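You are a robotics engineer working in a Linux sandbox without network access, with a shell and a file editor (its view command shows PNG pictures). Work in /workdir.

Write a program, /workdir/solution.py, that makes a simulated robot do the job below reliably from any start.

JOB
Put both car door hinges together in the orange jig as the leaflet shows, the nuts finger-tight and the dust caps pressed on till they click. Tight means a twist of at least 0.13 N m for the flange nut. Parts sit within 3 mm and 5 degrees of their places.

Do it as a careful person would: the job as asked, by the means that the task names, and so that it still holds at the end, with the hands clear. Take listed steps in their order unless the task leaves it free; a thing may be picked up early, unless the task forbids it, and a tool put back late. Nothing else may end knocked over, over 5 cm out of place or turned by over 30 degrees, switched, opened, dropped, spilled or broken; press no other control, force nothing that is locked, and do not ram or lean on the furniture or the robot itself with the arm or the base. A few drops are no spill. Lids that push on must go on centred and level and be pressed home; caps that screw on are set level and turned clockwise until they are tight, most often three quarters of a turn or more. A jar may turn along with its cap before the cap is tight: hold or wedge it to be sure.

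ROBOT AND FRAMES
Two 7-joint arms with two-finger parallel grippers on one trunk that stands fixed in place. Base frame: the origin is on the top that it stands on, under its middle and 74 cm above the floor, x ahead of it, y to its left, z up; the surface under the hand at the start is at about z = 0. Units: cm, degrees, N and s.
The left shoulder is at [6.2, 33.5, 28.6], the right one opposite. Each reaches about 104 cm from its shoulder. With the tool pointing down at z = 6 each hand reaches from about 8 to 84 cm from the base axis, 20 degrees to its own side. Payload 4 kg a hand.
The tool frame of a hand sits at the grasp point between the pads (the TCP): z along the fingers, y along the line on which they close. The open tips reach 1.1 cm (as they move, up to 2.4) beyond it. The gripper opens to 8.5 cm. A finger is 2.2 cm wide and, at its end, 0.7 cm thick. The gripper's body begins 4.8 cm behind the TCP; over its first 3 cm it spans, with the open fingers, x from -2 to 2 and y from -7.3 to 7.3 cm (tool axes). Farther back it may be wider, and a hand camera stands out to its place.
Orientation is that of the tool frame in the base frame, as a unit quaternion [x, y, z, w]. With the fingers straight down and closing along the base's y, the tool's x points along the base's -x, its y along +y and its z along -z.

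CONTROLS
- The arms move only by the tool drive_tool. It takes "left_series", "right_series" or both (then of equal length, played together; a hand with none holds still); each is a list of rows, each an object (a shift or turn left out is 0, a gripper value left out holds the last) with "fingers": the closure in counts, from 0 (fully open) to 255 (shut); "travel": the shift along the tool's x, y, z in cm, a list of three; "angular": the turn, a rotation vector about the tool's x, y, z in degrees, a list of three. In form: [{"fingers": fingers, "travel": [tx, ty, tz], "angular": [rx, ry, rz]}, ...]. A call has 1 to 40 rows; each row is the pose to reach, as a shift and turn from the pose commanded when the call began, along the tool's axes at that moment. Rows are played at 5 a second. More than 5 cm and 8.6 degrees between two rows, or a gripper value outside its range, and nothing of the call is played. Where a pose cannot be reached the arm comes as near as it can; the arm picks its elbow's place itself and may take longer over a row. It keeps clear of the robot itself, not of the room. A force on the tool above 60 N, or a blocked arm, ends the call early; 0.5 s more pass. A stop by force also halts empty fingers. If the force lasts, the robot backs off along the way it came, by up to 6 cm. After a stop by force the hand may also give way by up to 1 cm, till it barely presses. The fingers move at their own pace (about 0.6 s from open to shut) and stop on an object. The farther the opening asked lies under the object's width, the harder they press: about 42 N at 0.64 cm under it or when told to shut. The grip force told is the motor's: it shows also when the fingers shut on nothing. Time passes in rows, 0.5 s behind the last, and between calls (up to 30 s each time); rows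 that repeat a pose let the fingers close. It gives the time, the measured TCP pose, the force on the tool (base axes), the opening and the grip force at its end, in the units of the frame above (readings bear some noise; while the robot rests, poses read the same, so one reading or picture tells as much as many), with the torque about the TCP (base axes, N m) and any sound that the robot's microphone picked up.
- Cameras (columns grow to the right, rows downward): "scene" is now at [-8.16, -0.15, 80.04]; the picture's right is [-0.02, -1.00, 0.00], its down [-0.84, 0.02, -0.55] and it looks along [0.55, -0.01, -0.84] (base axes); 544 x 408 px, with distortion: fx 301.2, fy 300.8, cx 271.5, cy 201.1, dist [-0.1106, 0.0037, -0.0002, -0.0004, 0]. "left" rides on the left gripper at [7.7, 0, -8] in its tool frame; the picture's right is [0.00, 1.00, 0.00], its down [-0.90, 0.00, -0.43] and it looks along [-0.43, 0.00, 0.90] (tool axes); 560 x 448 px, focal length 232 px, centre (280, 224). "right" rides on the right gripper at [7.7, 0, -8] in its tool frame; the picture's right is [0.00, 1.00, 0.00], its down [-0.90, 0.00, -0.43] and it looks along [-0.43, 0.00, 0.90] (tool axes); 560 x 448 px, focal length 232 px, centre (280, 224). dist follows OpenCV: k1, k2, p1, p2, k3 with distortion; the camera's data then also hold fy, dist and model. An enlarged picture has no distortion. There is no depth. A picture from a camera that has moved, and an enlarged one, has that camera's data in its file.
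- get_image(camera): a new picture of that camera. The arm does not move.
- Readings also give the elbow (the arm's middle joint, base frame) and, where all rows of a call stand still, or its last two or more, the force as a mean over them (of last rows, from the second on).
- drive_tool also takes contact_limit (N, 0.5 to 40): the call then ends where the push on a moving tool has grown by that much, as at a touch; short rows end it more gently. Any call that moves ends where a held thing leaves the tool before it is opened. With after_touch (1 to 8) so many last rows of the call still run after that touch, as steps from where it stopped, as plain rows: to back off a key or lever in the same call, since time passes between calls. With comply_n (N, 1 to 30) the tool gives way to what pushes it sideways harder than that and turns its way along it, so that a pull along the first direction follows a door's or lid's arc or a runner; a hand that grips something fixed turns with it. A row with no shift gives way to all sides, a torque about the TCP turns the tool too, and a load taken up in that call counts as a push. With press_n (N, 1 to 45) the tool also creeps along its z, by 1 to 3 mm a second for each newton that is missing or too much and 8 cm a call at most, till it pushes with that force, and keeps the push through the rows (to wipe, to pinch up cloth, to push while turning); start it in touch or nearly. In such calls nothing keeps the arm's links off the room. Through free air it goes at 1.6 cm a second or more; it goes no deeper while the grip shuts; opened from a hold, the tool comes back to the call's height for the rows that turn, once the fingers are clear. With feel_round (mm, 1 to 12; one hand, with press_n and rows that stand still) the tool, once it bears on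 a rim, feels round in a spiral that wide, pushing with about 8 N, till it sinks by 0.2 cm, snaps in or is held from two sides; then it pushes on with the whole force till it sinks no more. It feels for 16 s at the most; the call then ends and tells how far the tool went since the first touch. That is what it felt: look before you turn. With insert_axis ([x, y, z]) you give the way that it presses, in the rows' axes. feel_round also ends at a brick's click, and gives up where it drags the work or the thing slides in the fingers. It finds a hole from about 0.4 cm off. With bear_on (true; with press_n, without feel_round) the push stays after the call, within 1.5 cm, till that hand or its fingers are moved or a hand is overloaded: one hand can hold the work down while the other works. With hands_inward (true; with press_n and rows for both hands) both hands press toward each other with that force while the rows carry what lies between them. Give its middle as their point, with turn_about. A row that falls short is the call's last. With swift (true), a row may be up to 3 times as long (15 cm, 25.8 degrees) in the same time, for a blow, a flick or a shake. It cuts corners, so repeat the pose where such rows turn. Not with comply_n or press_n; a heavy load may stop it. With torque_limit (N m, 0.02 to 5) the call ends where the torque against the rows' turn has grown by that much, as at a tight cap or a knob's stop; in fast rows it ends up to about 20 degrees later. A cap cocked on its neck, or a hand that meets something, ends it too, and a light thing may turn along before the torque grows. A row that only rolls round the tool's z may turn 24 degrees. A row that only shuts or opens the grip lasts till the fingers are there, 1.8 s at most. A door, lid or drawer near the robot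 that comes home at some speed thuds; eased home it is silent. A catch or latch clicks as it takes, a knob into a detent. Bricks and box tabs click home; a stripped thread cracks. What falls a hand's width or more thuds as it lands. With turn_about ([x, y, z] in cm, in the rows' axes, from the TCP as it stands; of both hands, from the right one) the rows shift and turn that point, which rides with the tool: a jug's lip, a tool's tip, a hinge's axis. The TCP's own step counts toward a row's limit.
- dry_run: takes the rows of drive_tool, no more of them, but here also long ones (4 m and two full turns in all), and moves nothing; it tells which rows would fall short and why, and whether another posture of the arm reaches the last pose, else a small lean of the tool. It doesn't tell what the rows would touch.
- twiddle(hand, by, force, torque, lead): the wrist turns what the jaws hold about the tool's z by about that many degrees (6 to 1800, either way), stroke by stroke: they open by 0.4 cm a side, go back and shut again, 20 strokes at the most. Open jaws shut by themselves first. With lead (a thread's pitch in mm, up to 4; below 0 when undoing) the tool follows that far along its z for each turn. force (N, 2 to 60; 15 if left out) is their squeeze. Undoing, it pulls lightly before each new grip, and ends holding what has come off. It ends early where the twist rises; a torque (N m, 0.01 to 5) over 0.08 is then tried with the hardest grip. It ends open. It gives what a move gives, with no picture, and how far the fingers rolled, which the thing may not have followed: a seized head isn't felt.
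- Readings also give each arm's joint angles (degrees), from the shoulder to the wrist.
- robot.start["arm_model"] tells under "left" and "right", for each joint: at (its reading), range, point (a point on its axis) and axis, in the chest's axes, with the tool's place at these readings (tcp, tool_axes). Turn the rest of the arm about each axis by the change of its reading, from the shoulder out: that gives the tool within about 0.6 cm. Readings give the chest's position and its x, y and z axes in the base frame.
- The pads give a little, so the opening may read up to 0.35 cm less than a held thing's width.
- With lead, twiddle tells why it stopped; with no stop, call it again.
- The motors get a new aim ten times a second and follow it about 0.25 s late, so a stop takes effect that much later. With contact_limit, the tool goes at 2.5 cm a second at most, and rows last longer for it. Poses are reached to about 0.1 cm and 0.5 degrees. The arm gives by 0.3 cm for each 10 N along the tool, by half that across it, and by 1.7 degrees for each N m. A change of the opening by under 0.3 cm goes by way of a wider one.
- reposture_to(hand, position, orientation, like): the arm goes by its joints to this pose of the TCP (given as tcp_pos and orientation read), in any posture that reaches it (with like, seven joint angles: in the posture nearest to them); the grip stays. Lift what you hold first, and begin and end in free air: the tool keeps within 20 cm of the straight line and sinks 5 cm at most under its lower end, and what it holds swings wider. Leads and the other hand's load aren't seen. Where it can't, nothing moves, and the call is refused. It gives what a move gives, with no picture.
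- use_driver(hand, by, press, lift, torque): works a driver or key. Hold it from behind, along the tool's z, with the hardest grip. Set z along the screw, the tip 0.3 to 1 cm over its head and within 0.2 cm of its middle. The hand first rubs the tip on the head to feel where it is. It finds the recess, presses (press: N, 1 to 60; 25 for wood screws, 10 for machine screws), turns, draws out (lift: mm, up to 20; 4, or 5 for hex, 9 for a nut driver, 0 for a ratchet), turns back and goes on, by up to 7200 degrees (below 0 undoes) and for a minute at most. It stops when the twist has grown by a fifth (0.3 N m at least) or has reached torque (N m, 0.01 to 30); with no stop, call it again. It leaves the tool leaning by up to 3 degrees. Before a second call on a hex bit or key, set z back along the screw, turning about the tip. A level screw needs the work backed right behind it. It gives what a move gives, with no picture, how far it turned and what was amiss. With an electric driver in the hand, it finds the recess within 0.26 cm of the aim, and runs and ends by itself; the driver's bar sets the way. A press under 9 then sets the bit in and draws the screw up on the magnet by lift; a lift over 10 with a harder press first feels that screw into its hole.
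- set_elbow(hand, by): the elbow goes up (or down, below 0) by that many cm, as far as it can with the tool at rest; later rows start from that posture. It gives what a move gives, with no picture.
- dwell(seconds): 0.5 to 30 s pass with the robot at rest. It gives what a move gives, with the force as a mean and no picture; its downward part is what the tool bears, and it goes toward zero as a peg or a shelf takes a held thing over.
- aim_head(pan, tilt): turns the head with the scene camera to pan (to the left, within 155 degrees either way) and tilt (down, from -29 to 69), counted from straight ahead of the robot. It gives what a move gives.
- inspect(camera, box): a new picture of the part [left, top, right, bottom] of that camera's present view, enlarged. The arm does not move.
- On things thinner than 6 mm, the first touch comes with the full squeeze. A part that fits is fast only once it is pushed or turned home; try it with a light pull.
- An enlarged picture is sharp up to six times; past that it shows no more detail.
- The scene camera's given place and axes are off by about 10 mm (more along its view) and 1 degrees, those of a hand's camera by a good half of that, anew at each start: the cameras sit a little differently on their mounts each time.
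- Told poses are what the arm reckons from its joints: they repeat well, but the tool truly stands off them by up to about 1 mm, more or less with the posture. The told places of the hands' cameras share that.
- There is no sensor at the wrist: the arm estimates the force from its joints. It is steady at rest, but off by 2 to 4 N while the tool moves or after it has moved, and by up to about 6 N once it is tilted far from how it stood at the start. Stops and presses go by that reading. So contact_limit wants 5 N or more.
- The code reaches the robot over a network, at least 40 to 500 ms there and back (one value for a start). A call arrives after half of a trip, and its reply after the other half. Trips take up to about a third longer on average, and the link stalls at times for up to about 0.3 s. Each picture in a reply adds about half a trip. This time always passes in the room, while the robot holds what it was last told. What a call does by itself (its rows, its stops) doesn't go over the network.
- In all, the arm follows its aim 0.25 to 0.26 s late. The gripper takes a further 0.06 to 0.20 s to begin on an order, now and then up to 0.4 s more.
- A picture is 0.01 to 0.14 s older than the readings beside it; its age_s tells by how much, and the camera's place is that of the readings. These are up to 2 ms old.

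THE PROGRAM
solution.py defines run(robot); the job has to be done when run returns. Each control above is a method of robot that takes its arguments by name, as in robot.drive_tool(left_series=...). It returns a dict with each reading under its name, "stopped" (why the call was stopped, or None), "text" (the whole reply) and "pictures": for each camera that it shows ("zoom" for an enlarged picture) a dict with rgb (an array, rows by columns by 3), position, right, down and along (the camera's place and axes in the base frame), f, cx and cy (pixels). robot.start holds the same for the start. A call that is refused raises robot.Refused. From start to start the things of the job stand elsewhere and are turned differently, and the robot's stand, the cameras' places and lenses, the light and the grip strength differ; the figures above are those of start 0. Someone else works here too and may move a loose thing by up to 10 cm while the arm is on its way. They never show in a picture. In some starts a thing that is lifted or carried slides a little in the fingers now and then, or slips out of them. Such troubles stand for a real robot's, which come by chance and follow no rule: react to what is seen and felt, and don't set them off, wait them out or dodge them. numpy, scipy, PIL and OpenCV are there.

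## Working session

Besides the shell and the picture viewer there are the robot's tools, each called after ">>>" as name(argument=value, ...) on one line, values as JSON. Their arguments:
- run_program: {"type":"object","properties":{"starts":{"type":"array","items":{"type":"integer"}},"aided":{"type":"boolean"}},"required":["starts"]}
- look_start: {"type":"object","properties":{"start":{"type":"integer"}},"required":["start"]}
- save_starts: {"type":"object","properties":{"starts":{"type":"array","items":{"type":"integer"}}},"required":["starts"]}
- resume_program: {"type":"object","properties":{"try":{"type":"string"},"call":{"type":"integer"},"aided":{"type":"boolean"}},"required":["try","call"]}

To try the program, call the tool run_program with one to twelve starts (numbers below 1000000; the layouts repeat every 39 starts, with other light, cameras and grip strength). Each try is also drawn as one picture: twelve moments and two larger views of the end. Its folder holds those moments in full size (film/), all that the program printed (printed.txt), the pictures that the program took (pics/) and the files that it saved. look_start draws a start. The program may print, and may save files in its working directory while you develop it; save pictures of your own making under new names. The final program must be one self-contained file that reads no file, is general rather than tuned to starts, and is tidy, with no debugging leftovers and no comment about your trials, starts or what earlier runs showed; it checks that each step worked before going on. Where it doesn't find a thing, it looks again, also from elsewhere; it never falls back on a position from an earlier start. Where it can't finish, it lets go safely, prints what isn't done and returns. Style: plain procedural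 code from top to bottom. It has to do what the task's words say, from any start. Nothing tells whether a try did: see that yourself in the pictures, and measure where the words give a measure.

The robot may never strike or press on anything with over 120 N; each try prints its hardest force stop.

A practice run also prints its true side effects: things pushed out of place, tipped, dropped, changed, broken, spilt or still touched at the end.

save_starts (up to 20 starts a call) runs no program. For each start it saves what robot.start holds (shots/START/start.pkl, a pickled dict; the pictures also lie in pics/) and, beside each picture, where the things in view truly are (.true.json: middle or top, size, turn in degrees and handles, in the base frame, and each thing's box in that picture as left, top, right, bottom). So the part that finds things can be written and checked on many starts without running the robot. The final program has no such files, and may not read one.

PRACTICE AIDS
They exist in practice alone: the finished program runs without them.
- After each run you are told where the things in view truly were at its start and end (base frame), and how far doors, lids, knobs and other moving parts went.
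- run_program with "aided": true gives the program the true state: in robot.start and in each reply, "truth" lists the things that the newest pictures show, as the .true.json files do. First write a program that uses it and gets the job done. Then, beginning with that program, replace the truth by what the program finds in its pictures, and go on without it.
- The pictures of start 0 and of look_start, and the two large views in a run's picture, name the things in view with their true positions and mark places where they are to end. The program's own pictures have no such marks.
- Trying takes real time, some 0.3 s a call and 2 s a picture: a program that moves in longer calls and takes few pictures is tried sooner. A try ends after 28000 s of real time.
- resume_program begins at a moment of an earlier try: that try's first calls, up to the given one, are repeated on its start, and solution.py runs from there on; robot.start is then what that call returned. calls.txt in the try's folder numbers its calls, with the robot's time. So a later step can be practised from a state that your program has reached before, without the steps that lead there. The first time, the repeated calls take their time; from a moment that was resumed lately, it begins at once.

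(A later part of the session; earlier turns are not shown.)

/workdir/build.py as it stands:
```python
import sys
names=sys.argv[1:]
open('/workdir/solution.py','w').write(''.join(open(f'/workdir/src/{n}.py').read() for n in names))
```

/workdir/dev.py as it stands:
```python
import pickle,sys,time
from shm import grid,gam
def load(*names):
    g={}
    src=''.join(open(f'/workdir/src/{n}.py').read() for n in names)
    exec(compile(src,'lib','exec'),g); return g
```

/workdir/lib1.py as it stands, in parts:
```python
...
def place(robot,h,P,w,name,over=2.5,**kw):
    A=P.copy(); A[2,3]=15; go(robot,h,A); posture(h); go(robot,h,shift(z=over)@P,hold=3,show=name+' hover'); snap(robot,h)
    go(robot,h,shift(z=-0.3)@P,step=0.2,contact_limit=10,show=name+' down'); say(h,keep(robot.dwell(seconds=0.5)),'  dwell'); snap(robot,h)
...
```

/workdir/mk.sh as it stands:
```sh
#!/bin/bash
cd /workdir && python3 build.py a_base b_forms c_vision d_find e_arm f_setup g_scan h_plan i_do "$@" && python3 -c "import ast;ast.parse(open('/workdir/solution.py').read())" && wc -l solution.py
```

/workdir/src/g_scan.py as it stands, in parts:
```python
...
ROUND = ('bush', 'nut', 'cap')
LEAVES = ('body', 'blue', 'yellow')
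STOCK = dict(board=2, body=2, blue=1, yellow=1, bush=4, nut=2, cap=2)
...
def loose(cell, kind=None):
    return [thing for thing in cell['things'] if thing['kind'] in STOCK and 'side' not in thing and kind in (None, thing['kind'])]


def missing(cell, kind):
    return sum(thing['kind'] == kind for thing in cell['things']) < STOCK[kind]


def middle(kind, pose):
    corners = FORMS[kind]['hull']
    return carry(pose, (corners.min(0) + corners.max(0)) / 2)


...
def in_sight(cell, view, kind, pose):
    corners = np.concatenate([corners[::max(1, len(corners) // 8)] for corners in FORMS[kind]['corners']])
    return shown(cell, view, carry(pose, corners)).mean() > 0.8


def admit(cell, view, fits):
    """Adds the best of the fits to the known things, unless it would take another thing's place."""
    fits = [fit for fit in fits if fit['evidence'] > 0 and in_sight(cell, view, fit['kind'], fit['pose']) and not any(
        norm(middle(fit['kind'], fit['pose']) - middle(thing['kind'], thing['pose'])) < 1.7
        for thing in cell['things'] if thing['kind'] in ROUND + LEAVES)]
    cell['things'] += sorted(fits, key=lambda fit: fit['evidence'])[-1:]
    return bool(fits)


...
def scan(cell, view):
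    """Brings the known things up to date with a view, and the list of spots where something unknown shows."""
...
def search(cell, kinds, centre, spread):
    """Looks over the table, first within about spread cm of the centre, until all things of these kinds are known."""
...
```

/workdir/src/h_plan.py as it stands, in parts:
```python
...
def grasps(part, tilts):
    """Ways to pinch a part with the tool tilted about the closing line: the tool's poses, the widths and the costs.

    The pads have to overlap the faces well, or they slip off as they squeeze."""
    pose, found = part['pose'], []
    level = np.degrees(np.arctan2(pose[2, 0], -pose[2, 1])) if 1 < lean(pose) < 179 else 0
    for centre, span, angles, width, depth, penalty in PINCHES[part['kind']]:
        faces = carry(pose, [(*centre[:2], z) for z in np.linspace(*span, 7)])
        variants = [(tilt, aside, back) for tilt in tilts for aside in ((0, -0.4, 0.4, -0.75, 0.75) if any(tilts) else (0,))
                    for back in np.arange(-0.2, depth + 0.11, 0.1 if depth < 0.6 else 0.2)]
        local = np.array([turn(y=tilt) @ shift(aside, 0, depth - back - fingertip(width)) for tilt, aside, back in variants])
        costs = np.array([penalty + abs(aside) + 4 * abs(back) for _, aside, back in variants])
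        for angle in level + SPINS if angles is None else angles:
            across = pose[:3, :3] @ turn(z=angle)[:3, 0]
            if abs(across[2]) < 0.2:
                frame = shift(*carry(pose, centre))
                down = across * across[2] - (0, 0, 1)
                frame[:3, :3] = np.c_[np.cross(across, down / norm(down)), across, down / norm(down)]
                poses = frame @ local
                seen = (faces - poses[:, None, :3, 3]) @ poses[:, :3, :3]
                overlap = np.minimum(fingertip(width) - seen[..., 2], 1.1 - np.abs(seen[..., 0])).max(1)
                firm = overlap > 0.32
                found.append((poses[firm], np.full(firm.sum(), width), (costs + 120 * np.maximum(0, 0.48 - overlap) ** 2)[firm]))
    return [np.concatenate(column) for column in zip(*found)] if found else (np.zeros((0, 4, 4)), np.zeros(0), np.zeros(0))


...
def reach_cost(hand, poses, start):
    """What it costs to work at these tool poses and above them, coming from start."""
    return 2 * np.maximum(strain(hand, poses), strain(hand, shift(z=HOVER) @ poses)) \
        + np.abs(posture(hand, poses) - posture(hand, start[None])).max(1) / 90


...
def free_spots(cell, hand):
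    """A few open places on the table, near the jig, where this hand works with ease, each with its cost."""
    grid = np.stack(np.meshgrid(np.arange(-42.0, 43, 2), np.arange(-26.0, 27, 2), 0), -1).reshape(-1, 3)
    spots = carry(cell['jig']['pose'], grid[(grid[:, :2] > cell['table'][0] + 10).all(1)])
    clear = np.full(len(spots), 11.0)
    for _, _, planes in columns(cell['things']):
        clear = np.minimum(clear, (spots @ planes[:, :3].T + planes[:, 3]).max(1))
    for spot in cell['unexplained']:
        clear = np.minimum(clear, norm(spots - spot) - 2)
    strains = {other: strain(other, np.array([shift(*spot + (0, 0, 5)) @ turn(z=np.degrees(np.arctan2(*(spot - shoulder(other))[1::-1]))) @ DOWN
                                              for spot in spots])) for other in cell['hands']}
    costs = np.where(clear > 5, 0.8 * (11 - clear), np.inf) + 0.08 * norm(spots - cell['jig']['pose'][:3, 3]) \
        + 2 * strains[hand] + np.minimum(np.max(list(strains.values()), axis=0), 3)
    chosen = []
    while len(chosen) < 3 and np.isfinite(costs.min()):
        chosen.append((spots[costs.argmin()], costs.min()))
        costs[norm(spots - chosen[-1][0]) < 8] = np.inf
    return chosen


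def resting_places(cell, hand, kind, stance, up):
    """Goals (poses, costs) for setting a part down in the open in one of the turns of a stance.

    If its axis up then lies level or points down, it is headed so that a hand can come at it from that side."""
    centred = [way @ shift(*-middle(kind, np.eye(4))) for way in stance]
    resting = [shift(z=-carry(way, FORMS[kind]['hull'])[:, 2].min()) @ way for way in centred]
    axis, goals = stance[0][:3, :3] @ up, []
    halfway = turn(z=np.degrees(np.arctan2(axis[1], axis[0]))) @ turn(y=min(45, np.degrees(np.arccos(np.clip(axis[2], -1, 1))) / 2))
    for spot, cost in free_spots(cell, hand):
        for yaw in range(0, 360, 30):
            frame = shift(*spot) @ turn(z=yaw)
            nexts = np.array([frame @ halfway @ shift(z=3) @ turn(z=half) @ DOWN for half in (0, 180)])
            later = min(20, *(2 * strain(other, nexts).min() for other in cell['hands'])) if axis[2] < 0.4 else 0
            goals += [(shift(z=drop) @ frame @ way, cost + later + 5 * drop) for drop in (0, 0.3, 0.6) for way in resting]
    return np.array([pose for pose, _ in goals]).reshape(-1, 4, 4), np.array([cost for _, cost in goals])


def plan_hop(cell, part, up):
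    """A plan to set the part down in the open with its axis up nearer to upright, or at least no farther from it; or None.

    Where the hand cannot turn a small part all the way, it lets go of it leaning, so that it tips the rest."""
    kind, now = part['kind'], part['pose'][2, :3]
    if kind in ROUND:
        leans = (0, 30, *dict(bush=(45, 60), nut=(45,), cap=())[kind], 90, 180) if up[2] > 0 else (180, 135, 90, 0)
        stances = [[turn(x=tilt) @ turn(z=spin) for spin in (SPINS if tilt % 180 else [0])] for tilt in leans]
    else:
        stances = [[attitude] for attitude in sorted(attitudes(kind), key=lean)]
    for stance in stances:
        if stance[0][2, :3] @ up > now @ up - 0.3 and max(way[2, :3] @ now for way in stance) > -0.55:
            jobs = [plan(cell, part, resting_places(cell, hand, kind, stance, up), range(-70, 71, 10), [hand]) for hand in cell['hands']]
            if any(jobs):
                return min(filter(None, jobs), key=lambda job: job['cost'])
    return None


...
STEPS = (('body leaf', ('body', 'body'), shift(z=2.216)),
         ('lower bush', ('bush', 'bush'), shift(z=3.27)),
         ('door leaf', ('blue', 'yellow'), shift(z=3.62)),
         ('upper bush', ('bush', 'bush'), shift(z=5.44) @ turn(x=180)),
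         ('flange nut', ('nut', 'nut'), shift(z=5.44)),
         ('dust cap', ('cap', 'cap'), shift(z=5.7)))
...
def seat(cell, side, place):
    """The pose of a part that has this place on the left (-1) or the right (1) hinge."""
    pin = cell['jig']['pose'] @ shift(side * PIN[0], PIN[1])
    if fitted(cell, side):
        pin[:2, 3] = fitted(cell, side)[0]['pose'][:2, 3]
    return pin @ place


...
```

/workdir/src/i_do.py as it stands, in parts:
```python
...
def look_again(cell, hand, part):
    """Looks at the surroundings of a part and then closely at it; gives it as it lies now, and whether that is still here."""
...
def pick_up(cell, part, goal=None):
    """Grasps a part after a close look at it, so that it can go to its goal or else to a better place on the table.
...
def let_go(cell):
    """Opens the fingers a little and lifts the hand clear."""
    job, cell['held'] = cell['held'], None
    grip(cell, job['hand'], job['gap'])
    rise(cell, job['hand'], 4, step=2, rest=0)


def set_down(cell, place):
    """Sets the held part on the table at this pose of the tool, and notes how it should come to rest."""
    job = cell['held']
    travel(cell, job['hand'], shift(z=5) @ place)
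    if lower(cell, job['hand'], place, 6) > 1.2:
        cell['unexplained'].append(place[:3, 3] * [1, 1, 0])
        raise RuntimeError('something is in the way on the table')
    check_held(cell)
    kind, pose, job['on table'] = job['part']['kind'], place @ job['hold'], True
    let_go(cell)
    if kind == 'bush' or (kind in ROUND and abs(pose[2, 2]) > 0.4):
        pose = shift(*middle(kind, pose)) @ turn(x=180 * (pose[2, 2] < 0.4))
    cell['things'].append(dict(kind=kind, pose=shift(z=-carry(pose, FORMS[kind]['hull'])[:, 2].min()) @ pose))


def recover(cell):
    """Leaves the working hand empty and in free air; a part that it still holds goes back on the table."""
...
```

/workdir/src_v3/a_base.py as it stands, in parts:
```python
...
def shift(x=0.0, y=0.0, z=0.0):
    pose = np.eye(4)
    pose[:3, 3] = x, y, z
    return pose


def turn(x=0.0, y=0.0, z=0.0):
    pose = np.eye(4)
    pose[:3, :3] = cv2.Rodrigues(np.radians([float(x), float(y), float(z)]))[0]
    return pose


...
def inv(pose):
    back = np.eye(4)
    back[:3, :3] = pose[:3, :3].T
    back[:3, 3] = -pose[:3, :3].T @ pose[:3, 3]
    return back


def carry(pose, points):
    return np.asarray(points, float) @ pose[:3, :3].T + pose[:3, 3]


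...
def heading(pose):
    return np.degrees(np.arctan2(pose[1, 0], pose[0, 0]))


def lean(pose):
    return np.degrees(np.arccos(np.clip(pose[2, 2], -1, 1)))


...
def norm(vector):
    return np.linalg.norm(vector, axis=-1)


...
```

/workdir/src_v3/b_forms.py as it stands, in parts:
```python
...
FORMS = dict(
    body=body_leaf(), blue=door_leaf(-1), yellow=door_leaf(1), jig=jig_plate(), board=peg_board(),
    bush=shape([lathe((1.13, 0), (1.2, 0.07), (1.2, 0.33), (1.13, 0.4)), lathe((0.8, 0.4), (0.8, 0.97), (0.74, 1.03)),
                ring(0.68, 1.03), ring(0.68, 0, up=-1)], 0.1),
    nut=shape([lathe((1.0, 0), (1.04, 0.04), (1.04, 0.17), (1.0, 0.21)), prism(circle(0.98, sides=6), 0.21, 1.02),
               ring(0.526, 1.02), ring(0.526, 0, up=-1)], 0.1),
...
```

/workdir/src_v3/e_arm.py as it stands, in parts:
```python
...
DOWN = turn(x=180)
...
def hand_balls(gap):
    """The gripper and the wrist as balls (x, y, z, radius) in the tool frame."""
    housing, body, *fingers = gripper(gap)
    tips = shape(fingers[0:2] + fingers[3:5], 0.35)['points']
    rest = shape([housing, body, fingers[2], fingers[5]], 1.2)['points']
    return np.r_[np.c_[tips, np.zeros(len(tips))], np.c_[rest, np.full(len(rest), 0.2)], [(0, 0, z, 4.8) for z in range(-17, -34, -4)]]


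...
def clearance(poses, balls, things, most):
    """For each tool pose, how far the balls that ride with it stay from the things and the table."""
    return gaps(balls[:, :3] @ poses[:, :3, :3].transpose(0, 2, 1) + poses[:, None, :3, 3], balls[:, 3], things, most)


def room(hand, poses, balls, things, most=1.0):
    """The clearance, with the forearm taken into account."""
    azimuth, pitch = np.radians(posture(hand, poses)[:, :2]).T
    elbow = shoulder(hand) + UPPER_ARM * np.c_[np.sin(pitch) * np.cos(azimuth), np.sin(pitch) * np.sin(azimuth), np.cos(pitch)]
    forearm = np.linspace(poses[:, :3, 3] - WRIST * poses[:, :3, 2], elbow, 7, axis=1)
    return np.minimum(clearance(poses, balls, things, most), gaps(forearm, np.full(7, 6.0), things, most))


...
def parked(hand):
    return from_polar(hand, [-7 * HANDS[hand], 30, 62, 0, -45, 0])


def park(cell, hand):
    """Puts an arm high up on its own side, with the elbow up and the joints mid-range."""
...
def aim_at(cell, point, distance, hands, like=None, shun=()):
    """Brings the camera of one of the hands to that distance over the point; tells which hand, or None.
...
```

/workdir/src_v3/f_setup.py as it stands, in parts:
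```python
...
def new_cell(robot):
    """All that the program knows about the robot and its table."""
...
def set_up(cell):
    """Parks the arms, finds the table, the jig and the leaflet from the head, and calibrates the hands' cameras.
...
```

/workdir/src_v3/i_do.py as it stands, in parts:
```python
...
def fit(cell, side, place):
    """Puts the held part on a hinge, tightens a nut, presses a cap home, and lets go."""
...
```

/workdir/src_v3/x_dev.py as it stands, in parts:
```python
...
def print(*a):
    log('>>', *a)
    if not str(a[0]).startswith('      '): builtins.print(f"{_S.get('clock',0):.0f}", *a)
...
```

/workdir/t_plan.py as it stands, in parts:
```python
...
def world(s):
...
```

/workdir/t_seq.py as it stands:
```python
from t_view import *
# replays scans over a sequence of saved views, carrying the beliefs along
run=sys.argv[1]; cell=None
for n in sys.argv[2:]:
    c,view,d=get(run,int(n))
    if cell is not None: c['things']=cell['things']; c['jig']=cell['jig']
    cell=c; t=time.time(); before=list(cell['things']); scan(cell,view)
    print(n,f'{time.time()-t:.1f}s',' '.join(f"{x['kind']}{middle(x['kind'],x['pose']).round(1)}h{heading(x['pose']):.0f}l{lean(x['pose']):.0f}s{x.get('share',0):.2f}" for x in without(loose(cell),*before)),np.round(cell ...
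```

View /tmp/m.png

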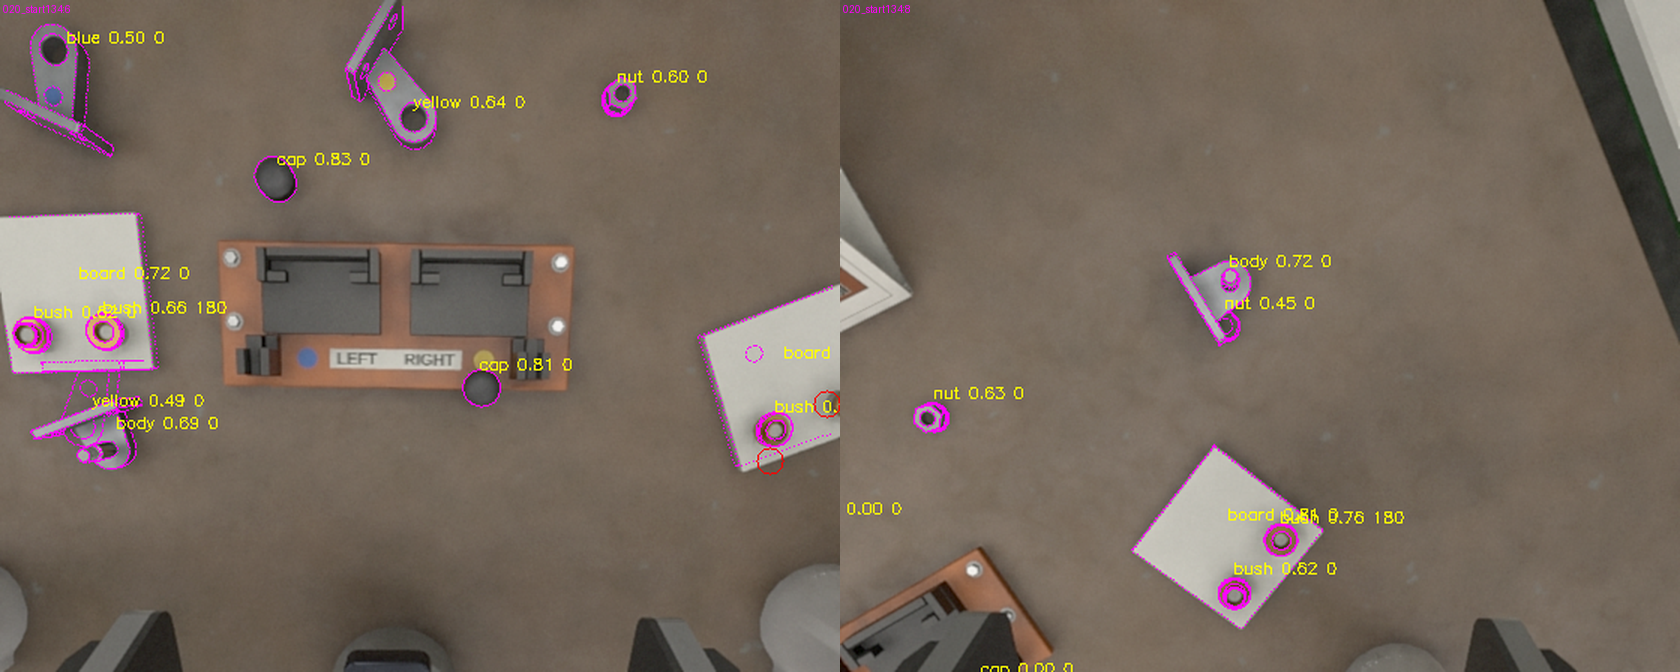

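```bash
cd /workdir && python3 - <<'EOF'
def sub(path, old, new):
    s=open(path).read(); assert s.count(old)==1,(path,old,s.count(old)); open(path,'w').write(s.replace(old,new))
G='src/g_scan.py'
sub(G,'''def admit(cell, view, fits):
    """Adds the best of the fits to the known things, unless it would take another thing's place."""
    fits = [fit for fit in fits if fit['evidence'] > 0 and in_sight(cell, view, fit['kind'], fit['pose']) and not any(
        norm(middle(fit['kind'], fit['pose']) - middle(thing['kind'], thing['pose'])) < 1.7
        for thing in cell['things'] if thing['kind'] in ROUND + LEAVES)]
''','''def clash(fit, thing):
    """Tells whether a fit takes the place of a part or cuts into it."""
    apart = norm(middle(fit['kind'], fit['pose']) - middle(thing['kind'], thing['pose']))
    if thing['kind'] not in ROUND + LEAVES or fit['kind'] == 'board' or apart > 8:
        return False
    points = carry(inv(thing['pose']) @ fit['pose'], FORMS[fit['kind']]['points'])
    depth = np.min([(points @ planes[:, :3].T + planes[:, 3]).max(1) for planes in FORMS[thing['kind']]['solids']], axis=0)
    return apart < 1.7 or (depth < -0.15).mean() > 0.03


def admit(cell, view, fits):
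    """Adds the best of the fits to the known things, unless it would take another thing's place."""
    fits = [fit for fit in fits if fit['evidence'] > 0 and in_sight(cell, view, fit['kind'], fit['pose'])
            and not any(clash(fit, thing) for thing in cell['things'])]
''')
EOF
export OMP_NUM_THREADS=1 OPENBLAS_NUM_THREADS=1;  python3 t_seq.py 020_start134 6 7 8 | cut -c1-900; python3 t_plan.py 17 0 | cut -c1-600
cat > t_flip.py <<'EOF'
from t_plan import *
for s in map(int,sys.argv[1:]):
    cell=world(s)
    for kind,tilt,up in (('bush',180,1),('bush',122,1),('bush',0,-1),('nut',180,1),('nut',103,1),('cap',180,1),('cap',90,1)):
        spot=free_spots(cell,cell['hands'][-1])[1][0]; P=turn(z=40)@turn(x=tilt); P=shift(*spot)@shift(z=-carry(P,FORMS[kind]['hull'])[:,2].min())@P
        part=dict(kind=kind,pose=P); cell['things'].append(part); t=time.time(); job=plan_hop(cell,part,np.array([0,0,up])); cell['things'].pop()
        if job:
            Q=job['place']@job['hold']
            print(s,kind,tilt,up,job['hand'],f"cost {job['cost']:.0f} w{job['width']} {180-lean(job['grasp']):.0f}/{180-lean(job['place']):.0f} lean {lean(Q):.0f} drop {carry(Q,FORMS[kind]['hull'])[:,2].min():.1f} hold {middle(kind,job['hold']).round(2)} {time.time()-t:.1f}s")
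        else: print(s,kind,tilt,up,'FAIL',f'{time.time()-t:.1f}s')
EOF
python3 t_flip.py 17 0 9
```

```text
6 2.5s body[19.2 20.6  2.2]h-69l0s0.69 yellow[42.7 -0.8  2. ]h58l0s0.64 board[29.2 22.1  1.1]h-87l0s0.72 bush[26.4 24.6  2.1]h-87l0s0.62 bush[26.7 19.3  2.1]h-87l180s0.66 board[ 24.6 -28.3   1. ]h-158l0s0.50 bush[ 20.9 -26.6   2.1]h-158l180s0.45 blue[42.1 20.8  2. ]h-22l0s0.50 cap[36.9  8.   0.8]h-0l0s0.83 cap[23.4 -6.2  1.8]h0l0s0.81 nut[ 42.5 -14.7   0.5]h13l0s0.60 [[23.0, 21.0, 0.0], [18.0, -28.0, 0.0], [23.0, -32.0, 0.0]]
7 1.1s body[19.4 20.7  2.2]h-69l0s0.65 board[29.3 22.3  1.1]h-87l0s0.76 blue[42.3 20.9  2. ]h-23l0s0.50 bush[26.6 24.9  2.1]h-87l0s0.69 bush[26.9 19.5  2.1]h-87l180s0.70 cap[37.1  7.9  0.8]h-0l0s0.81 nut[24.8 37.5  0.5]h43l0s0.59 []
8 1.2s board[ 24.2 -28.3   1.1]h-68l0s0.81 bush[ 20.7 -26.8   2.1]h-68l0s0.62 bush[ 22.8 -31.8   2.1]h-68l180s0.76 body[ 40.  -36.9   2.2]h2l0s0.72 nut[ 42.4 -14.8   0.5]h17l0s0.63 []
17 body:r4 body:r6 bush:r3 bush:l3 blue:r3 yellow:l3 bush:r4 bush:l4 nut:r2 nut:[r7 w1.7 10/10 d-0.0]r2 cap:r2 cap:FAIL 5s
0 body:r5 body:[r11 w6.32 30/30 d-0.0]r4 bush:r7 bush:[r7 w1.58 20/20 d-0.0]r3 blue:r3 yellow:r4 bush:r4 bush:[r8 w2.38 20/20 d0.0]r3 nut:r3 nut:[r4 w1.7 10/10 d-0.0]r2 cap:r2 cap:r3 4s
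17 bush 180 1 left cost 19 w2.38 50/40 lean 90 drop 0.3 hold [1.01 0.   2.23] 6.1s
17 bush 122 1 left cost 16 w2.38 20/57 lean 45 drop 0.0 hold [-0.07 -0.    1.99] 1.1s
17 bush 0 -1 left cost 8 w1.58 0/0 lean 0 drop 0.0 hold [0.   0.   2.33] 2.7s
17 nut 180 1 left cost 21 w2.06 50/40 lean 90 drop 0.3 hold [0.71 0.   2.25] 5.1s
17 nut 103 1 left cost 19 w2.06 20/53 lean 30 drop 0.3 hold [ 0.01 -0.    1.93] 1.7s
17 cap 180 1 left cost 15 w2.49 50/40 lean 90 drop 0.0 hold [0.42 0.   2.18] 3.7s
17 cap 90 1 left cost 18 w2.49 30/60 lean 0 drop 0.3 hold [ 0.02 -0.    2.15] 0.8s
0 bush 180 1 right cost 27 w2.38 50/70 lean 60 drop 0.6 hold [0.66 0.   2.33] 2.4s
0 bush 122 1 right cost 19 w2.38 30/62 lean 30 drop 0.3 hold [-0.07 -0.    2.03] 0.8s
0 bush 0 -1 right cost 5 w1.58 0/0 lean 0 drop 0.0 hold [0.   0.   2.33] 1.4s
0 nut 180 1 right cost 17 w2.06 50/40 lean 90 drop 0.3 hold [0.71 0.   2.25] 1.5s
0 nut 103 1 right cost 16 w2.06 10/63 lean 30 drop -0.0 hold [-0.34  0.    1.9 ] 0.8s
0 cap 180 1 right cost 14 w2.49 40/50 lean 90 drop 0.0 hold [0.02 0.   2.28] 1.2s
0 cap 90 1 right cost 14 w2.49 30/60 lean 0 drop -0.0 hold [-0.38  0.    2.05] 0.1s
9 bush 180 1 left cost 25 w2.38 70/50 lean 60 drop 0.6 hold [-0.71  0.    2.03] 1.8s
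9 bush 122 1 left cost 18 w2.38 30/62 lean 30 drop 0.3 hold [-0.07 -0.    2.03] 0.6s
9 bush 0 -1 left cost 4 w1.58 0/0 lean 0 drop 0.0 hold [0.   0.   2.33] 1.4s
9 nut 180 1 left cost 17 w2.06 50/40 lean 90 drop 0.3 hold [0.71 0.   2.25] 1.9s
9 nut 103 1 left cost 16 w2.06 10/63 lean 30 drop -0.0 hold [-0.34  0.    1.9 ] 1.2s
9 cap 180 1 left cost 12 w2.49 30/60 lean 90 drop 0.0 hold [ 0.01 -0.    2.08] 0.9s
9 cap 90 1 left cost 12 w2.49 40/50 lean 0 drop -0.0 hold [-0.38  0.    2.05] 0.1s
```

```bash
cd /workdir && python3 - <<'EOF'
def sub(path, old, new):
    s=open(path).read(); assert s.count(old)==1,(path,old,s.count(old)); open(path,'w').write(s.replace(old,new))
H='src/h_plan.py'
sub(H,"for drop in (0, 0.3, 0.6) for","for drop in (0, 0.3, 0.6, 0.9) for")
sub(H,"(0, 30, *dict(bush=(45, 60), nut=(45,), cap=())[kind], 90, 180) if","(0, 30, *dict(bush=(45, 60), nut=(45, 90), cap=(90,))[kind], 180) if")
EOF
export OMP_NUM_THREADS=1 OPENBLAS_NUM_THREADS=1; python3 t_flip.py 17 0 9 36 | grep bush
python3 - <<'EOF'
import sys; sys.argv=['x']
from t_plan import *
cell=world(17)
spot=free_spots(cell,cell['hands'][-1])[1][0]; print(spot, free_spots(cell,'left'), free_spots(cell,'right'))
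for tilt in (0,180):
    P=turn(x=tilt); P=shift(*spot)@shift(z=-carry(P,FORMS['bush']['hull'])[:,2].min())@P
    part=dict(kind='bush',pose=P); cell['things'].append(part)
    poses,widths,costs=grasps(part,range(-70,71,10))
    sel=np.abs(poses[:,1,1]-1)<1e-3
    for p,w,c in zip(poses[sel],widths[sel],costs[sel]):
        cl=clearance(p[None],np.r_[hand_balls(round(w+.55,2)),hand_balls(round(w+.12,2))],cell['things'],0.3)[0]
        if cl>0.0 and 180-lean(p)>15: print(tilt,w,round(np.degrees(np.arcsin(p[2,0]))),middle('bush',inv(p)@P).round(2),round(c,1),round(cl,2))
    cell['things'].pop()
EOF
```

```text
17 bush 180 1 right cost 8 w2.38 10/10 lean 180 drop -0.0 hold [ 0.06 -0.    2.35] 5.7s
17 bush 122 1 left cost 16 w2.38 20/57 lean 45 drop 0.0 hold [-0.07 -0.    1.99] 1.2s
17 bush 0 -1 left cost 8 w1.58 0/0 lean 0 drop 0.0 hold [0.   0.   2.33] 4.8s
0 bush 180 1 right cost 25 w2.38 50/70 lean 60 drop 0.9 hold [ 1.01 -0.    2.23] 2.8s
0 bush 122 1 right cost 19 w2.38 30/62 lean 30 drop 0.3 hold [-0.07 -0.    2.03] 0.6s
0 bush 0 -1 right cost 21 w1.58 20/70 lean 90 drop 0.9 hold [0.83 0.   2.42] 1.0s
9 bush 180 1 left cost 24 w2.38 50/70 lean 60 drop 0.9 hold [1.01 0.   2.23] 1.7s
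9 bush 122 1 left cost 18 w2.38 30/62 lean 30 drop 0.3 hold [-0.07 -0.    2.03] 0.6s
9 bush 0 -1 left cost 20 w1.58 20/70 lean 90 drop 0.9 hold [0.83 0.   2.42] 0.7s
36 bush 180 1 left cost 9 w2.38 0/0 lean 180 drop -0.0 hold [ 0.   -0.    2.35] 4.4s
36 bush 122 1 right cost 17 w2.38 30/47 lean 45 drop 0.0 hold [0.07 0.   2.03] 2.0s
36 bush 0 -1 left cost 7 w1.58 0/0 lean 0 drop 0.0 hold [0.   0.   2.33] 4.3s
[15.76810837  1.70701599  0.        ] [(array([ 37.997414  , -24.09720791,   0.        ]), np.float64(3.9232055036085844)), (array([  9.90998514, -14.34547267,   0.        ]), np.float64(4.66844530677715)), (array([15.78581358, -0.29290563,  0.        ]), np.float64(4.703026969286727))] [(array([ 37.997414  , -24.09720791,   0.        ]), np.float64(4.100015514715797)), (array([15.76810837,  1.70701599,  0.        ]), np.float64(4.726290973806886)), (array([37.85577234, -8.09783487,  0.        ]), np.float64(5.154924628133981))]
0 1.58 20 [-0.83  0.    2.42] 1.8 0.04
0 1.58 30 [-0.87  0.    2.4 ] 2.1 0.0
180 2.38 20 [-0.11 -0.    2.23] 1.4 0.05
180 2.38 20 [-0.11  0.    2.33] 1.1 0.06
180 2.38 20 [-0.11  0.    2.43] 3.3 0.06
180 2.38 20 [ 0.29 -0.    2.33] 1.5 0.01
180 2.38 20 [ 0.29 -0.    2.43] 3.7 0.06
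180 2.38 20 [-0.51 -0.    2.13] 2.2 0.06
180 2.38 20 [-0.51  0.    2.23] 1.8 0.05
180 2.38 20 [-0.51  0.    2.33] 1.5 0.05
180 2.38 20 [-0.51  0.    2.43] 3.7 0.06
180 2.38 20 [-0.86  0.    2.13] 3.6 0.05
180 2.38 20 [-0.86  0.    2.23] 3.2 0.05
180 2.38 20 [-0.86  0.    2.33] 2.8 0.05
180 2.38 20 [-0.86  0.    2.43] 4.1 0.06
180 2.38 30 [-0.17 -0.    2.31] 1.1 0.0
180 2.38 30 [-0.17 -0.    2.41] 3.6 0.05
180 2.38 30 [-0.57  0.    2.11] 2.2 0.03
180 2.38 30 [-0.57 -0.    2.21] 1.8 0.06
180 2.38 30 [-0.57  0.    2.31] 1.5 0.06
180 2.38 30 [-0.57  0.    2.41] 4.0 0.05
180 2.38 30 [-0.92  0.    2.11] 3.2 0.06
180 2.38 30 [-0.92  0.    2.21] 2.8 0.06
180 2.38 30 [-0.92  0.    2.31] 2.4 0.05
180 2.38 30 [-0.92 -0.    2.41] 4.3 0.05
180 2.38 40 [-0.62 -0.    2.17] 1.8 0.06
180 2.38 40 [-0.62 -0.    2.27] 1.7 0.06
180 2.38 40 [-0.62  0.    2.37] 4.3 0.06
180 2.38 40 [-0.97  0.    2.07] 3.0 0.05
180 2.38 40 [-0.97  0.    2.17] 2.6 0.06
180 2.38 40 [-0.97  0.    2.27] 2.2 0.06
180 2.38 40 [-0.97  0.    2.37] 4.7 0.05
180 2.38 50 [-0.66 -0.    2.13] 1.8 0.03
180 2.38 50 [-0.66 -0.    2.23] 1.8 0.0
180 2.38 50 [-1.01 -0.    2.03] 2.8 0.06
180 2.38 50 [-1.01 -0.    2.13] 2.4 0.05
180 2.38 50 [-1.01  0.    2.23] 2.2 0.06
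180 2.38 50 [-1.01  0.    2.33] 5.2 0.06
```

```bash
cd /workdir && export OMP_NUM_THREADS=1 OPENBLAS_NUM_THREADS=1; python3 - <<'EOF'
import sys; sys.argv=['x']
from t_plan import *
for s in (17,36,10,22):
  cell=world(s); print('layout',s,cell['hands'],'jig',cell['jig']['pose'][:2,3].round(),round(heading(cell['jig']['pose'])))
  for hand in cell['hands']:
    for name,tilt in (('camera up 70',70),('camera down 50',-50)):
        print(hand,name)
        for x in range(70,0,-8):
            line=''
            for y in range(48,-49,-6):
                P=np.array([shift(x,y,1.2)@turn(z=a)@DOWN@turn(y=-tilt)@shift(z=-2.3) for a in range(0,360,15)])
                if x==70 and y==48: assert (P[0][2,0]>0)==(tilt>0)
                ok=np.isfinite(reach_cost(hand,P,parked(hand)))
                n=(room(hand,P[ok],hand_balls(3.3),cell['things'],0.1)>0.0).sum() if ok.any() else 0
                line+=f'{n:3d}'
            print('  ',x,line)
  if s==36: break
EOF
```

```text
layout 17 ['left', 'right'] jig [24. -0.] -89
left camera up 70Traceback (most recent call last):
  File "<stdin>", line 12, in <module>
AssertionError
```

```bash
cd /workdir && export OMP_NUM_THREADS=1 OPENBLAS_NUM_THREADS=1; python3 - <<'EOF'
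import sys; sys.argv=['x']
from t_plan import *
for s in (17,36):
  cell=world(s); print('layout',s,cell['hands'],'jig',cell['jig']['pose'][:2,3].round(),round(heading(cell['jig']['pose'])))
  for hand in cell['hands'][-1:]:
        print(hand,'camera up 70 | camera down 50')
        for x in range(70,0,-8):
          line=''
          for tilt in (70,-50):
            for y in range(48,-49,-6):
                P=np.array([shift(x,y,1.2)@turn(z=a)@DOWN@turn(y=tilt)@shift(z=-2.3) for a in range(0,360,15)])
                assert (P[0][2,0]>0)==(tilt>0)
                ok=np.isfinite(reach_cost(hand,P,parked(hand)))
                n=(room(hand,P[ok],hand_balls(3.3),cell['things'],0.1)>0.0).sum() if ok.any() else 0
                line+=f'{n:3d}'
            line+=' |'
          print(f'{x:3d}',line)
EOF
```

```text
layout 17 ['left', 'right'] jig [24. -0.] -89
right camera up 70 | camera down 50
 70   0  0  0  0  0  0  0  0  0  0  0  0  0  0  0  0  0 |  0  0  0  0  0  0  0  0  0  0  0  0  0  0  0  0  0 |
 62   0  1  1  0  0  0  0  0  0  0  0  0  1  1  2  2  3 |  0  2  2  0  0  0  0  0  0  0  0  0  3  3  4  6  5 |
 54   1  2  1  1  0  0  0  0  0  0  0  0  2  2  3  2  3 |  2  5  2  1  0  0  0  0  0  0  0  0  4  5  7  8  9 |
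 46   1  1  0  0  0  0  0  1  0  0  0  0  1  1  1  2  2 |  4  6  4  2  0  0  2  2  0  3  2  7  7  5  3  9  9 |
 38   1  0  0  0  0  0  0  0  0  0  1  0  0  0  0  0  0 |  3  4  2  3  0  2  0  0  1  4  6  9  8  6  0 10 14 |
 30   2  1  0  0  0  0  0  0  0  0  0  0  0  0  0  0  0 |  3  3  0  0  0  0  0  0  0  0  2  7  6  1  9 12 14 |
 22   1  1  0  0  0  0  0  0  0  0  0  0  0  0  0  0  0 |  3  3  0  0  0  0  0  0  0  0  0  5  2  0  6 11 15 |
 14   1  1  0  0  0  0  0  0  0  0  0  0  0  0  0  0  0 |  1  0  0  0  0  0  0  2  1  0  1  4  4  0  2 10 13 |
  6   0  0  0  0  0  0  0  1  0  0  0  0  0  0  0  0  0 |  0  0  0  0  0  3  3  3  0  0  2  4  0  0  0  3 10 |
layout 36 ['left', 'right'] jig [21.  6.] -90
right camera up 70 | camera down 50
 70   0  0  0  0  0  0  0  0  0  0  0  0  0  0  0  0  0 |  0  0  0  0  0  0  0  0  0  0  0  0  0  0  0  0  0 |
 62   0  1  1  0  0  0  0  0  0  0  0  0  0  0  1  1  2 |  0  2  2  0  0  0  0  0  0  0  0  0  2  2  2  4  4 |
 54   1  2  1  0  0  0  0  0  0  0  0  0  1  1  2  2  3 |  2  4  2  1  0  0  0  0  0  0  0  0  3  4  5  6  7 |
 46   1  2  0  1  0  0  0  0  0  0  0  0  1  2  1  2  2 |  4  6  4  4  4  4  2  1  0  0  0  0  5  7  7 10 10 |
 38   1  1  1  0  0  0  0  0  0  0  1  0  0  0  0  0  0 |  2  3  3  3  2  1  0  2  3  2  3  8  5  8  9 10 12 |
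 30   1  0  0  0  0  0  0  0  0  0  0  0  0  0  0  0  0 |  2  0  2  5  2  0  0  0  1  3  2  0  7  7 13 13 16 |
 22   0  0  0  0  0  0  0  0  0  0  0  0  0  0  0  0  0 |  0  0  0  3  4  0  0  0  0  0  0  0  9  9 14 13 15 |
 14   0  0  0  1  1  0  0  0  0  0  0  0  0  0  0  0  0 |  0  0  0  2  3  0  0  0  0  0  0  1  4  2  2 11 13 |
  6   0  0  0  0  0  0  0  0  0  0  0  0  0  0  0  0  0 |  0  0  0  0  0  2  0  0  0  0  0  1  0  0  0  3 10 |
```

```bash
cd /workdir && python3 - <<'EOF'
def sub(path, old, new):
    s=open(path).read(); assert s.count(old)==1,(path,old,s.count(old)); open(path,'w').write(s.replace(old,new))
H='src/h_plan.py'
sub(H,"dict(bush=(45, 60), nut=(45, 90), cap=(90,))[kind], 180) if up[2] > 0 else (180, 135, 90, 0)","dict(bush=(45, 60, 70), nut=(45, 90), cap=(90,))[kind], 180) if up[2] > 0 else (180, 135, 90, 83, 0)")
sub(H,"while len(chosen) < 3 and","while len(chosen) < 10 and")
sub(H,'"""A few open places','"""Open places')
sub(H,"norm(spots - chosen[-1][0]) < 8]","norm(spots - chosen[-1][0]) < 9]")
sub(H,"(0, -0.4, 0.4, -0.75, 0.75)","(0, -0.4, 0.4, -0.8, 0.8)")
EOF
export OMP_NUM_THREADS=1 OPENBLAS_NUM_THREADS=1; python3 t_flip.py 17 36 > /tmp/a.txt & python3 t_flip.py 0 9 10 22 29 | grep "bush 180\|bush 0"; wait; cat /tmp/a.txt
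```

```text
0 bush 180 1 right cost 26 w2.38 50/70 lean 60 drop 0.9 hold [1.06 0.   2.23] 3.1s
0 bush 0 -1 right cost 21 w1.58 20/70 lean 90 drop 0.9 hold [ 0.88 -0.    2.42] 1.2s
9 bush 180 1 left cost 25 w2.38 50/70 lean 60 drop 0.9 hold [1.06 0.   2.23] 3.1s
9 bush 0 -1 left cost 21 w1.58 20/70 lean 90 drop 0.9 hold [ 0.88 -0.    2.42] 1.2s
10 bush 180 1 left cost 26 w2.38 50/70 lean 60 drop 0.9 hold [1.06 0.   2.23] 3.3s
10 bush 0 -1 left cost 22 w1.58 20/70 lean 90 drop 0.9 hold [0.88 0.   2.42] 1.1s
22 bush 180 1 left cost 28 w2.38 50/70 lean 60 drop 0.6 hold [0.66 0.   2.33] 1.7s
22 bush 0 -1 left cost 21 w1.58 20/63 lean 83 drop 0.6 hold [0.88 0.   2.42] 3.6s
29 bush 180 1 left cost 31 w2.38 50/70 lean 60 drop 0.6 hold [0.66 0.   2.33] 2.4s
29 bush 0 -1 left cost 26 w1.58 20/70 lean 90 drop 0.9 hold [0.88 0.   2.42] 2.6s
17 bush 180 1 left cost 33 w2.38 50/60 lean 70 drop 0.3 hold [0.66 0.   2.33] 6.1s
17 bush 122 1 left cost 16 w2.38 20/57 lean 45 drop 0.0 hold [-0.07 -0.    1.99] 2.3s
17 bush 0 -1 left cost 8 w1.58 0/0 lean 0 drop 0.0 hold [0.   0.   2.33] 5.9s
17 nut 180 1 left cost 21 w2.06 50/40 lean 90 drop 0.3 hold [0.71 0.   2.25] 6.8s
17 nut 103 1 left cost 19 w2.06 20/53 lean 30 drop 0.3 hold [ 0.01 -0.    1.93] 3.2s
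17 cap 180 1 left cost 15 w2.49 50/40 lean 90 drop 0.0 hold [0.42 0.   2.18] 5.3s
17 cap 90 1 left cost 18 w2.49 30/60 lean 0 drop 0.3 hold [ 0.02 -0.    2.15] 1.0s
36 bush 180 1 left cost 23 w2.38 60/50 lean 70 drop 0.6 hold [-0.69  0.    2.18] 12.5s
36 bush 122 1 right cost 17 w2.38 20/59 lean 45 drop 0.3 hold [-0.07 -0.    1.99] 3.0s
36 bush 0 -1 left cost 24 w1.58 20/63 lean 83 drop 0.6 hold [0.88 0.   2.42] 6.8s
36 nut 180 1 right cost 19 w2.06 50/40 lean 90 drop 0.3 hold [ 0.71 -0.    2.25] 10.0s
36 nut 103 1 left cost 20 w2.06 20/54 lean 30 drop 0.6 hold [ 0.01 -0.    1.83] 2.7s
36 cap 180 1 right cost 14 w2.49 50/40 lean 90 drop 0.0 hold [ 0.42 -0.    2.18] 6.5s
36 cap 90 1 left cost 23 w2.49 20/70 lean 0 drop 0.3 hold [-0.38  0.    2.05] 2.0s
```

```bash
cd /workdir && cat > src/x_exp.py <<'EOF'


def run(robot):
    cell = new_cell(robot)
    for view in set_up(cell):
        scan(cell, view)
    search(cell, STOCK, cell['jig']['pose'][:3, 3], 45)
    part = min((b for b in loose(cell, 'bush') if lean(b['pose']) > 90), key=lambda b: norm(b['pose'][:3, 3] - cell['jig']['pose'][:3, 3]))
    for want in (0, 180, 0, 180):
        goal = seat(cell, 1, STEPS[1 if want == 0 else 3][2])
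        for k in range(3):
            try:
                job = pick_up(cell, part, goal)
                print('picked', job['shut'], 'release lean', round(lean(job['place'] @ job['hold'])))
                set_down(cell, job['place'])
                part = cell['things'][-1]
                point = middle('bush', part['pose'])
                part, _ = look_again(cell, aim_at(cell, point, 20, [job['hand']]), part)
                print('want', want, 'got', round(lean(part['pose'])), 'moved', round(norm(middle('bush', part['pose']) - point), 1),
                      [(t['centre'], t['tilt']) for t in _S.get('truth', []) if 'bush' in t['name'] and norm(t['centre'] - point) < 5])
                if abs(lean(part['pose']) - want) < 5:
                    break
            except RuntimeError as mishap:
                print('mishap', mishap)
                recover(cell)
                if missing(cell, 'bush'):
                    search(cell, ['bush'], cell['lost']['bush'], 12)
                part = min(loose(cell, 'bush'), key=lambda b: norm(b['pose'][:3, 3] - part['pose'][:3, 3]) + 20 * (b['pose'][2, 3] > 1.3))
        else:
            break
    park(cell, cell['working'])
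EOF
./mk.sh x_exp x_dev
```

```text
1857 solution.py
```

>>> run_program(starts=[173,156], aided=true)

```text
start 173: the program ran to its end; ended at 267 s after 113 calls; force stops 0; side effects: none; picture: runs/021_start173/film.png
truly, at the start (base frame, cm): body leaf middle [19.3, 20.9, 2.2], turned -69.0 degrees; blue dotted door leaf middle [42.5, 21.1, 2.0], turned -23.0 degrees; flanged bush middle [26.6, 25.0, 2.0], turned 93.0 degrees; flanged bush middle [26.9, 19.6, 2.0], turned 93.0 degrees; body leaf middle [40.2, -36.9, 2.2], turned 2.0 degrees; yellow dotted door leaf middle [42.9, -0.7, 2.0], turned 57.0 degrees; flanged bush middle [20.8, -26.7, 2.0], turned 112.0 degrees; flanged bush middle [22.8, -31.7, 2.0], turned 112.0 degrees; flange nut middle [25.0, 37.6, 0.5], turned 139.0 degrees; dust cap middle [37.1, 8.1, 0.8], turned 68.0 degrees; flange nut middle [42.6, -14.7, 0.5], turned -136.0 degrees; dust cap middle [23.6, -6.0, 1.8], turned -178.0 degrees; peg board middle [29.5, 22.4, 1.1], turned -87.0 degrees; leaflet middle [61.1, 1.9, 13.3], turned -94.0 degrees; peg board middle [24.4, -28.2, 1.1], turned -68.0 degrees
truly, at the end (base frame, cm): body leaf middle [19.3, 20.9, 2.2], turned -69.0 degrees; blue dotted door leaf middle [42.5, 21.1, 2.0], turned -23.0 degrees; flanged bush middle [26.6, 25.0, 2.0], turned 93.0 degrees; flanged bush middle [35.5, -19.9, 0.5], turned 175.0 degrees; body leaf middle [40.2, -36.9, 2.2], turned 2.0 degrees; yellow dotted door leaf middle [42.9, -0.7, 2.0], turned 57.0 degrees; flanged bush middle [20.8, -26.7, 2.0], turned 112.0 degrees; flanged bush middle [22.8, -31.7, 2.0], turned 112.0 degrees; flange nut middle [25.0, 37.6, 0.5], turned 139.0 degrees; dust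 cap middle [37.1, 8.1, 0.8], turned 68.0 degrees; flange nut middle [42.6, -14.7, 0.5], turned -136.0 degrees; dust cap middle [23.6, -6.0, 1.8], turned -178.0 degrees
121 picked 2.37 release lean 60
139 want 0 got 0 moved 1.2 [([48.3, -26.9, 0.5], 180)]
165 picked 1.56 release lean 0
176 want 180 got 0 moved 0.0 [([37.6, -23.9, 0.5], 180)]
202 picked 1.56 release lean 83
216 want 180 got 0 moved 1.4 [([45.1, -24.6, 0.5], 180)]
247 picked 1.52 release lean 0
258 want 180 got 0 moved 0.1 [([35.5, -19.9, 0.5], 180)]
end 266.5 real 325

start 156: the program ran to its end; ended at 205 s after 103 calls; force stops 0; side effects: none; picture: runs/021_start156/film.png
truly, at the start (base frame, cm): body leaf middle [48.5, -21.6, 2.2], turned -96.0 degrees; blue dotted door leaf middle [33.8, 4.0, 2.0], turned -73.0 degrees; flanged bush middle [29.0, -21.1, 2.0], turned -144.0 degrees; flanged bush middle [33.3, -18.0, 2.0], turned -144.0 degrees; body leaf middle [89.5, -17.9, 2.2], turned -69.0 degrees; yellow dotted door leaf middle [73.2, -14.3, 2.0], turned 143.0 degrees; flanged bush middle [77.3, -0.4, 2.0], turned 160.0 degrees; flanged bush middle [82.4, -2.2, 2.0], turned 160.0 degrees; flange nut middle [30.7, -4.4, 0.5], turned 50.0 degrees; dust cap middle [12.2, 11.1, 0.8], turned -127.0 degrees; flange nut middle [71.1, 3.2, 0.5], turned -123.0 degrees; dust cap middle [51.5, 2.5, 0.8], turned 71.0 degrees; leaflet middle [64.6, 21.0, 13.3], turned 2.0 degrees; peg board middle [29.6, -17.4, 1.1], turned 36.0 degrees
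truly, at the end (base frame, cm): body leaf middle [48.5, -21.6, 2.2], turned -96.0 degrees; blue dotted door leaf middle [33.8, 4.0, 2.0], turned -73.0 degrees; flanged bush middle [28.9, -21.1, 2.0], turned -144.0 degrees; flanged bush middle [65.1, -29.8, 0.5], turned 11.0 degrees; body leaf middle [89.5, -17.9, 2.2], turned -69.0 degrees; yellow dotted door leaf middle [73.2, -14.3, 2.0], turned 143.0 degrees; flanged bush middle [77.3, -0.4, 2.0], turned 160.0 degrees; flanged bush middle [82.4, -2.2, 2.0], turned 160.0 degrees; flange nut middle [30.7, -4.4, 0.5], turned 50.0 degrees; dust cap middle [12.2, 11.1, 0.8], turned -127.0 degrees; flange nut middle [71.1, 3.2, 0.5], turned -123.0 degrees; dust cap middle [51.5, 2.5, 0.8], turned 71.0 degrees
81 picked 2.37 release lean 60
98 want 0 got 0 moved 1.1 [([63.0, -24.8, 0.5], 180)]
119 picked 1.6 release lean 83
133 want 180 got 0 moved 1.3 [([59.3, -32.4, 0.5], 180)]
150 picked 1.57 release lean 90
164 want 180 got 0 moved 1.7 [([61.2, -19.9, 0.5], 180)]
185 picked 1.54 release lean 90
199 want 180 got 0 moved 1.8 [([65.1, -29.8, 0.5], 180)]
end 204.6 real 246
```

```bash
cd /workdir && python3 - <<'EOF'
def sub(path, old, new):
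    s=open(path).read(); assert s.count(old)==1,(path,old,s.count(old)); open(path,'w').write(s.replace(old,new))
I='src/i_do.py'
sub(I,'''    kind, pose, job['on table'] = job['part']['kind'], place @ job['hold'], True
    let_go(cell)
''','''    kind, pose, job['on table'] = job['part']['kind'], place @ job['hold'], True
    if kind in ROUND:
        job['gap'] = 3.6
    let_go(cell)
''')
EOF
./mk.sh x_exp x_dev; grep -n "drive_tool\|inspect" runs/021_start156/calls.txt | sed -n 28,46p | cut -c1-150; grep -n ">> picked\|lower ->\|VIEW" runs/021_start156/log.txt
```

```text
1859 solution.py
45:45 98.0 s drive_tool
46:46 98.3 s inspect
47:47 99.1 s inspect
49:49 105.2 s drive_tool
50:50 105.5 s inspect
51:51 106.7 s inspect
53:53 112.5 s drive_tool
54:54 116.3 s drive_tool
55:55 117.5 s drive_tool
56:56 118.7 s drive_tool
58:58 123.4 s drive_tool
59:59 127.4 s drive_tool
60:60 128.6 s drive_tool
61:61 129.7 s drive_tool
63:63 132.8 s drive_tool
64:64 133.1 s inspect
65:65 134.0 s inspect
67:67 138.5 s drive_tool
68:68 138.8 s inspect
6:  26  29.4 VIEW 0 call 11 calibrate right 50
8:  31  33.6 VIEW 1 call 14 calibrate right 37
10:  36  38.6 VIEW 2 call 17 calibrate right 37
15:  46  45.3 VIEW 3 call 20 search right 60
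18:  52  50.7 VIEW 4 call 23 search right 60
21:  59  58.0 VIEW 5 call 26 search right 60
24:  64  62.9 VIEW 6 call 29 search right 60
28:  73  69.2 VIEW 7 call 32 look_again right 60
30:  77  69.2 VIEW 8 call 33 look_again right 18
35:  85  78.4   lower -> 0.03 [0.04, -0.0]
38:  88  80.7 >> picked 2.37 release lean 60
41: 102  92.0   lower -> 0.07 [-0.0, 0.02]
45: 109  98.0 VIEW 9 call 46 look_again right 60
47: 111  98.0 VIEW 10 call 47 look_again right 18
52: 119 105.2 VIEW 11 call 50 look_again right 60
54: 122 105.2 VIEW 12 call 51 look_again right 18
59: 133 116.3   lower -> 0.02 [0.03, 0.04]
62: 135 118.7 >> picked 1.6 release lean 83
65: 144 127.4   lower -> -0.03 [-0.0, -0.03]
69: 151 132.8 VIEW 13 call 64 look_again right 60
71: 153 132.8 VIEW 14 call 65 look_again right 18
76: 159 138.5 VIEW 15 call 68 look_again right 60
78: 161 138.5 VIEW 16 call 69 look_again right 18
83: 168 147.0   lower -> 0.01 [0.03, 0.02]
86: 171 149.5 >> picked 1.57 release lean 90
89: 183 157.9   lower -> 0.01 [0.0, -0.04]
93: 192 164.1 VIEW 17 call 82 look_again right 60
95: 194 164.1 VIEW 18 call 83 look_again right 18
100: 201 170.6 VIEW 19 call 86 look_again right 60
102: 206 170.6 VIEW 20 call 87 look_again right 18
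107: 215 182.1   lower -> 0.01 [0.04, -0.08]
110: 219 184.7 >> picked 1.54 release lean 90
113: 231 192.9   lower -> 0.08 [0.04, -0.0]
117: 239 198.6 VIEW 21 call 100 look_again right 60
119: 241 198.6 VIEW 22 call 101 look_again right 18
```

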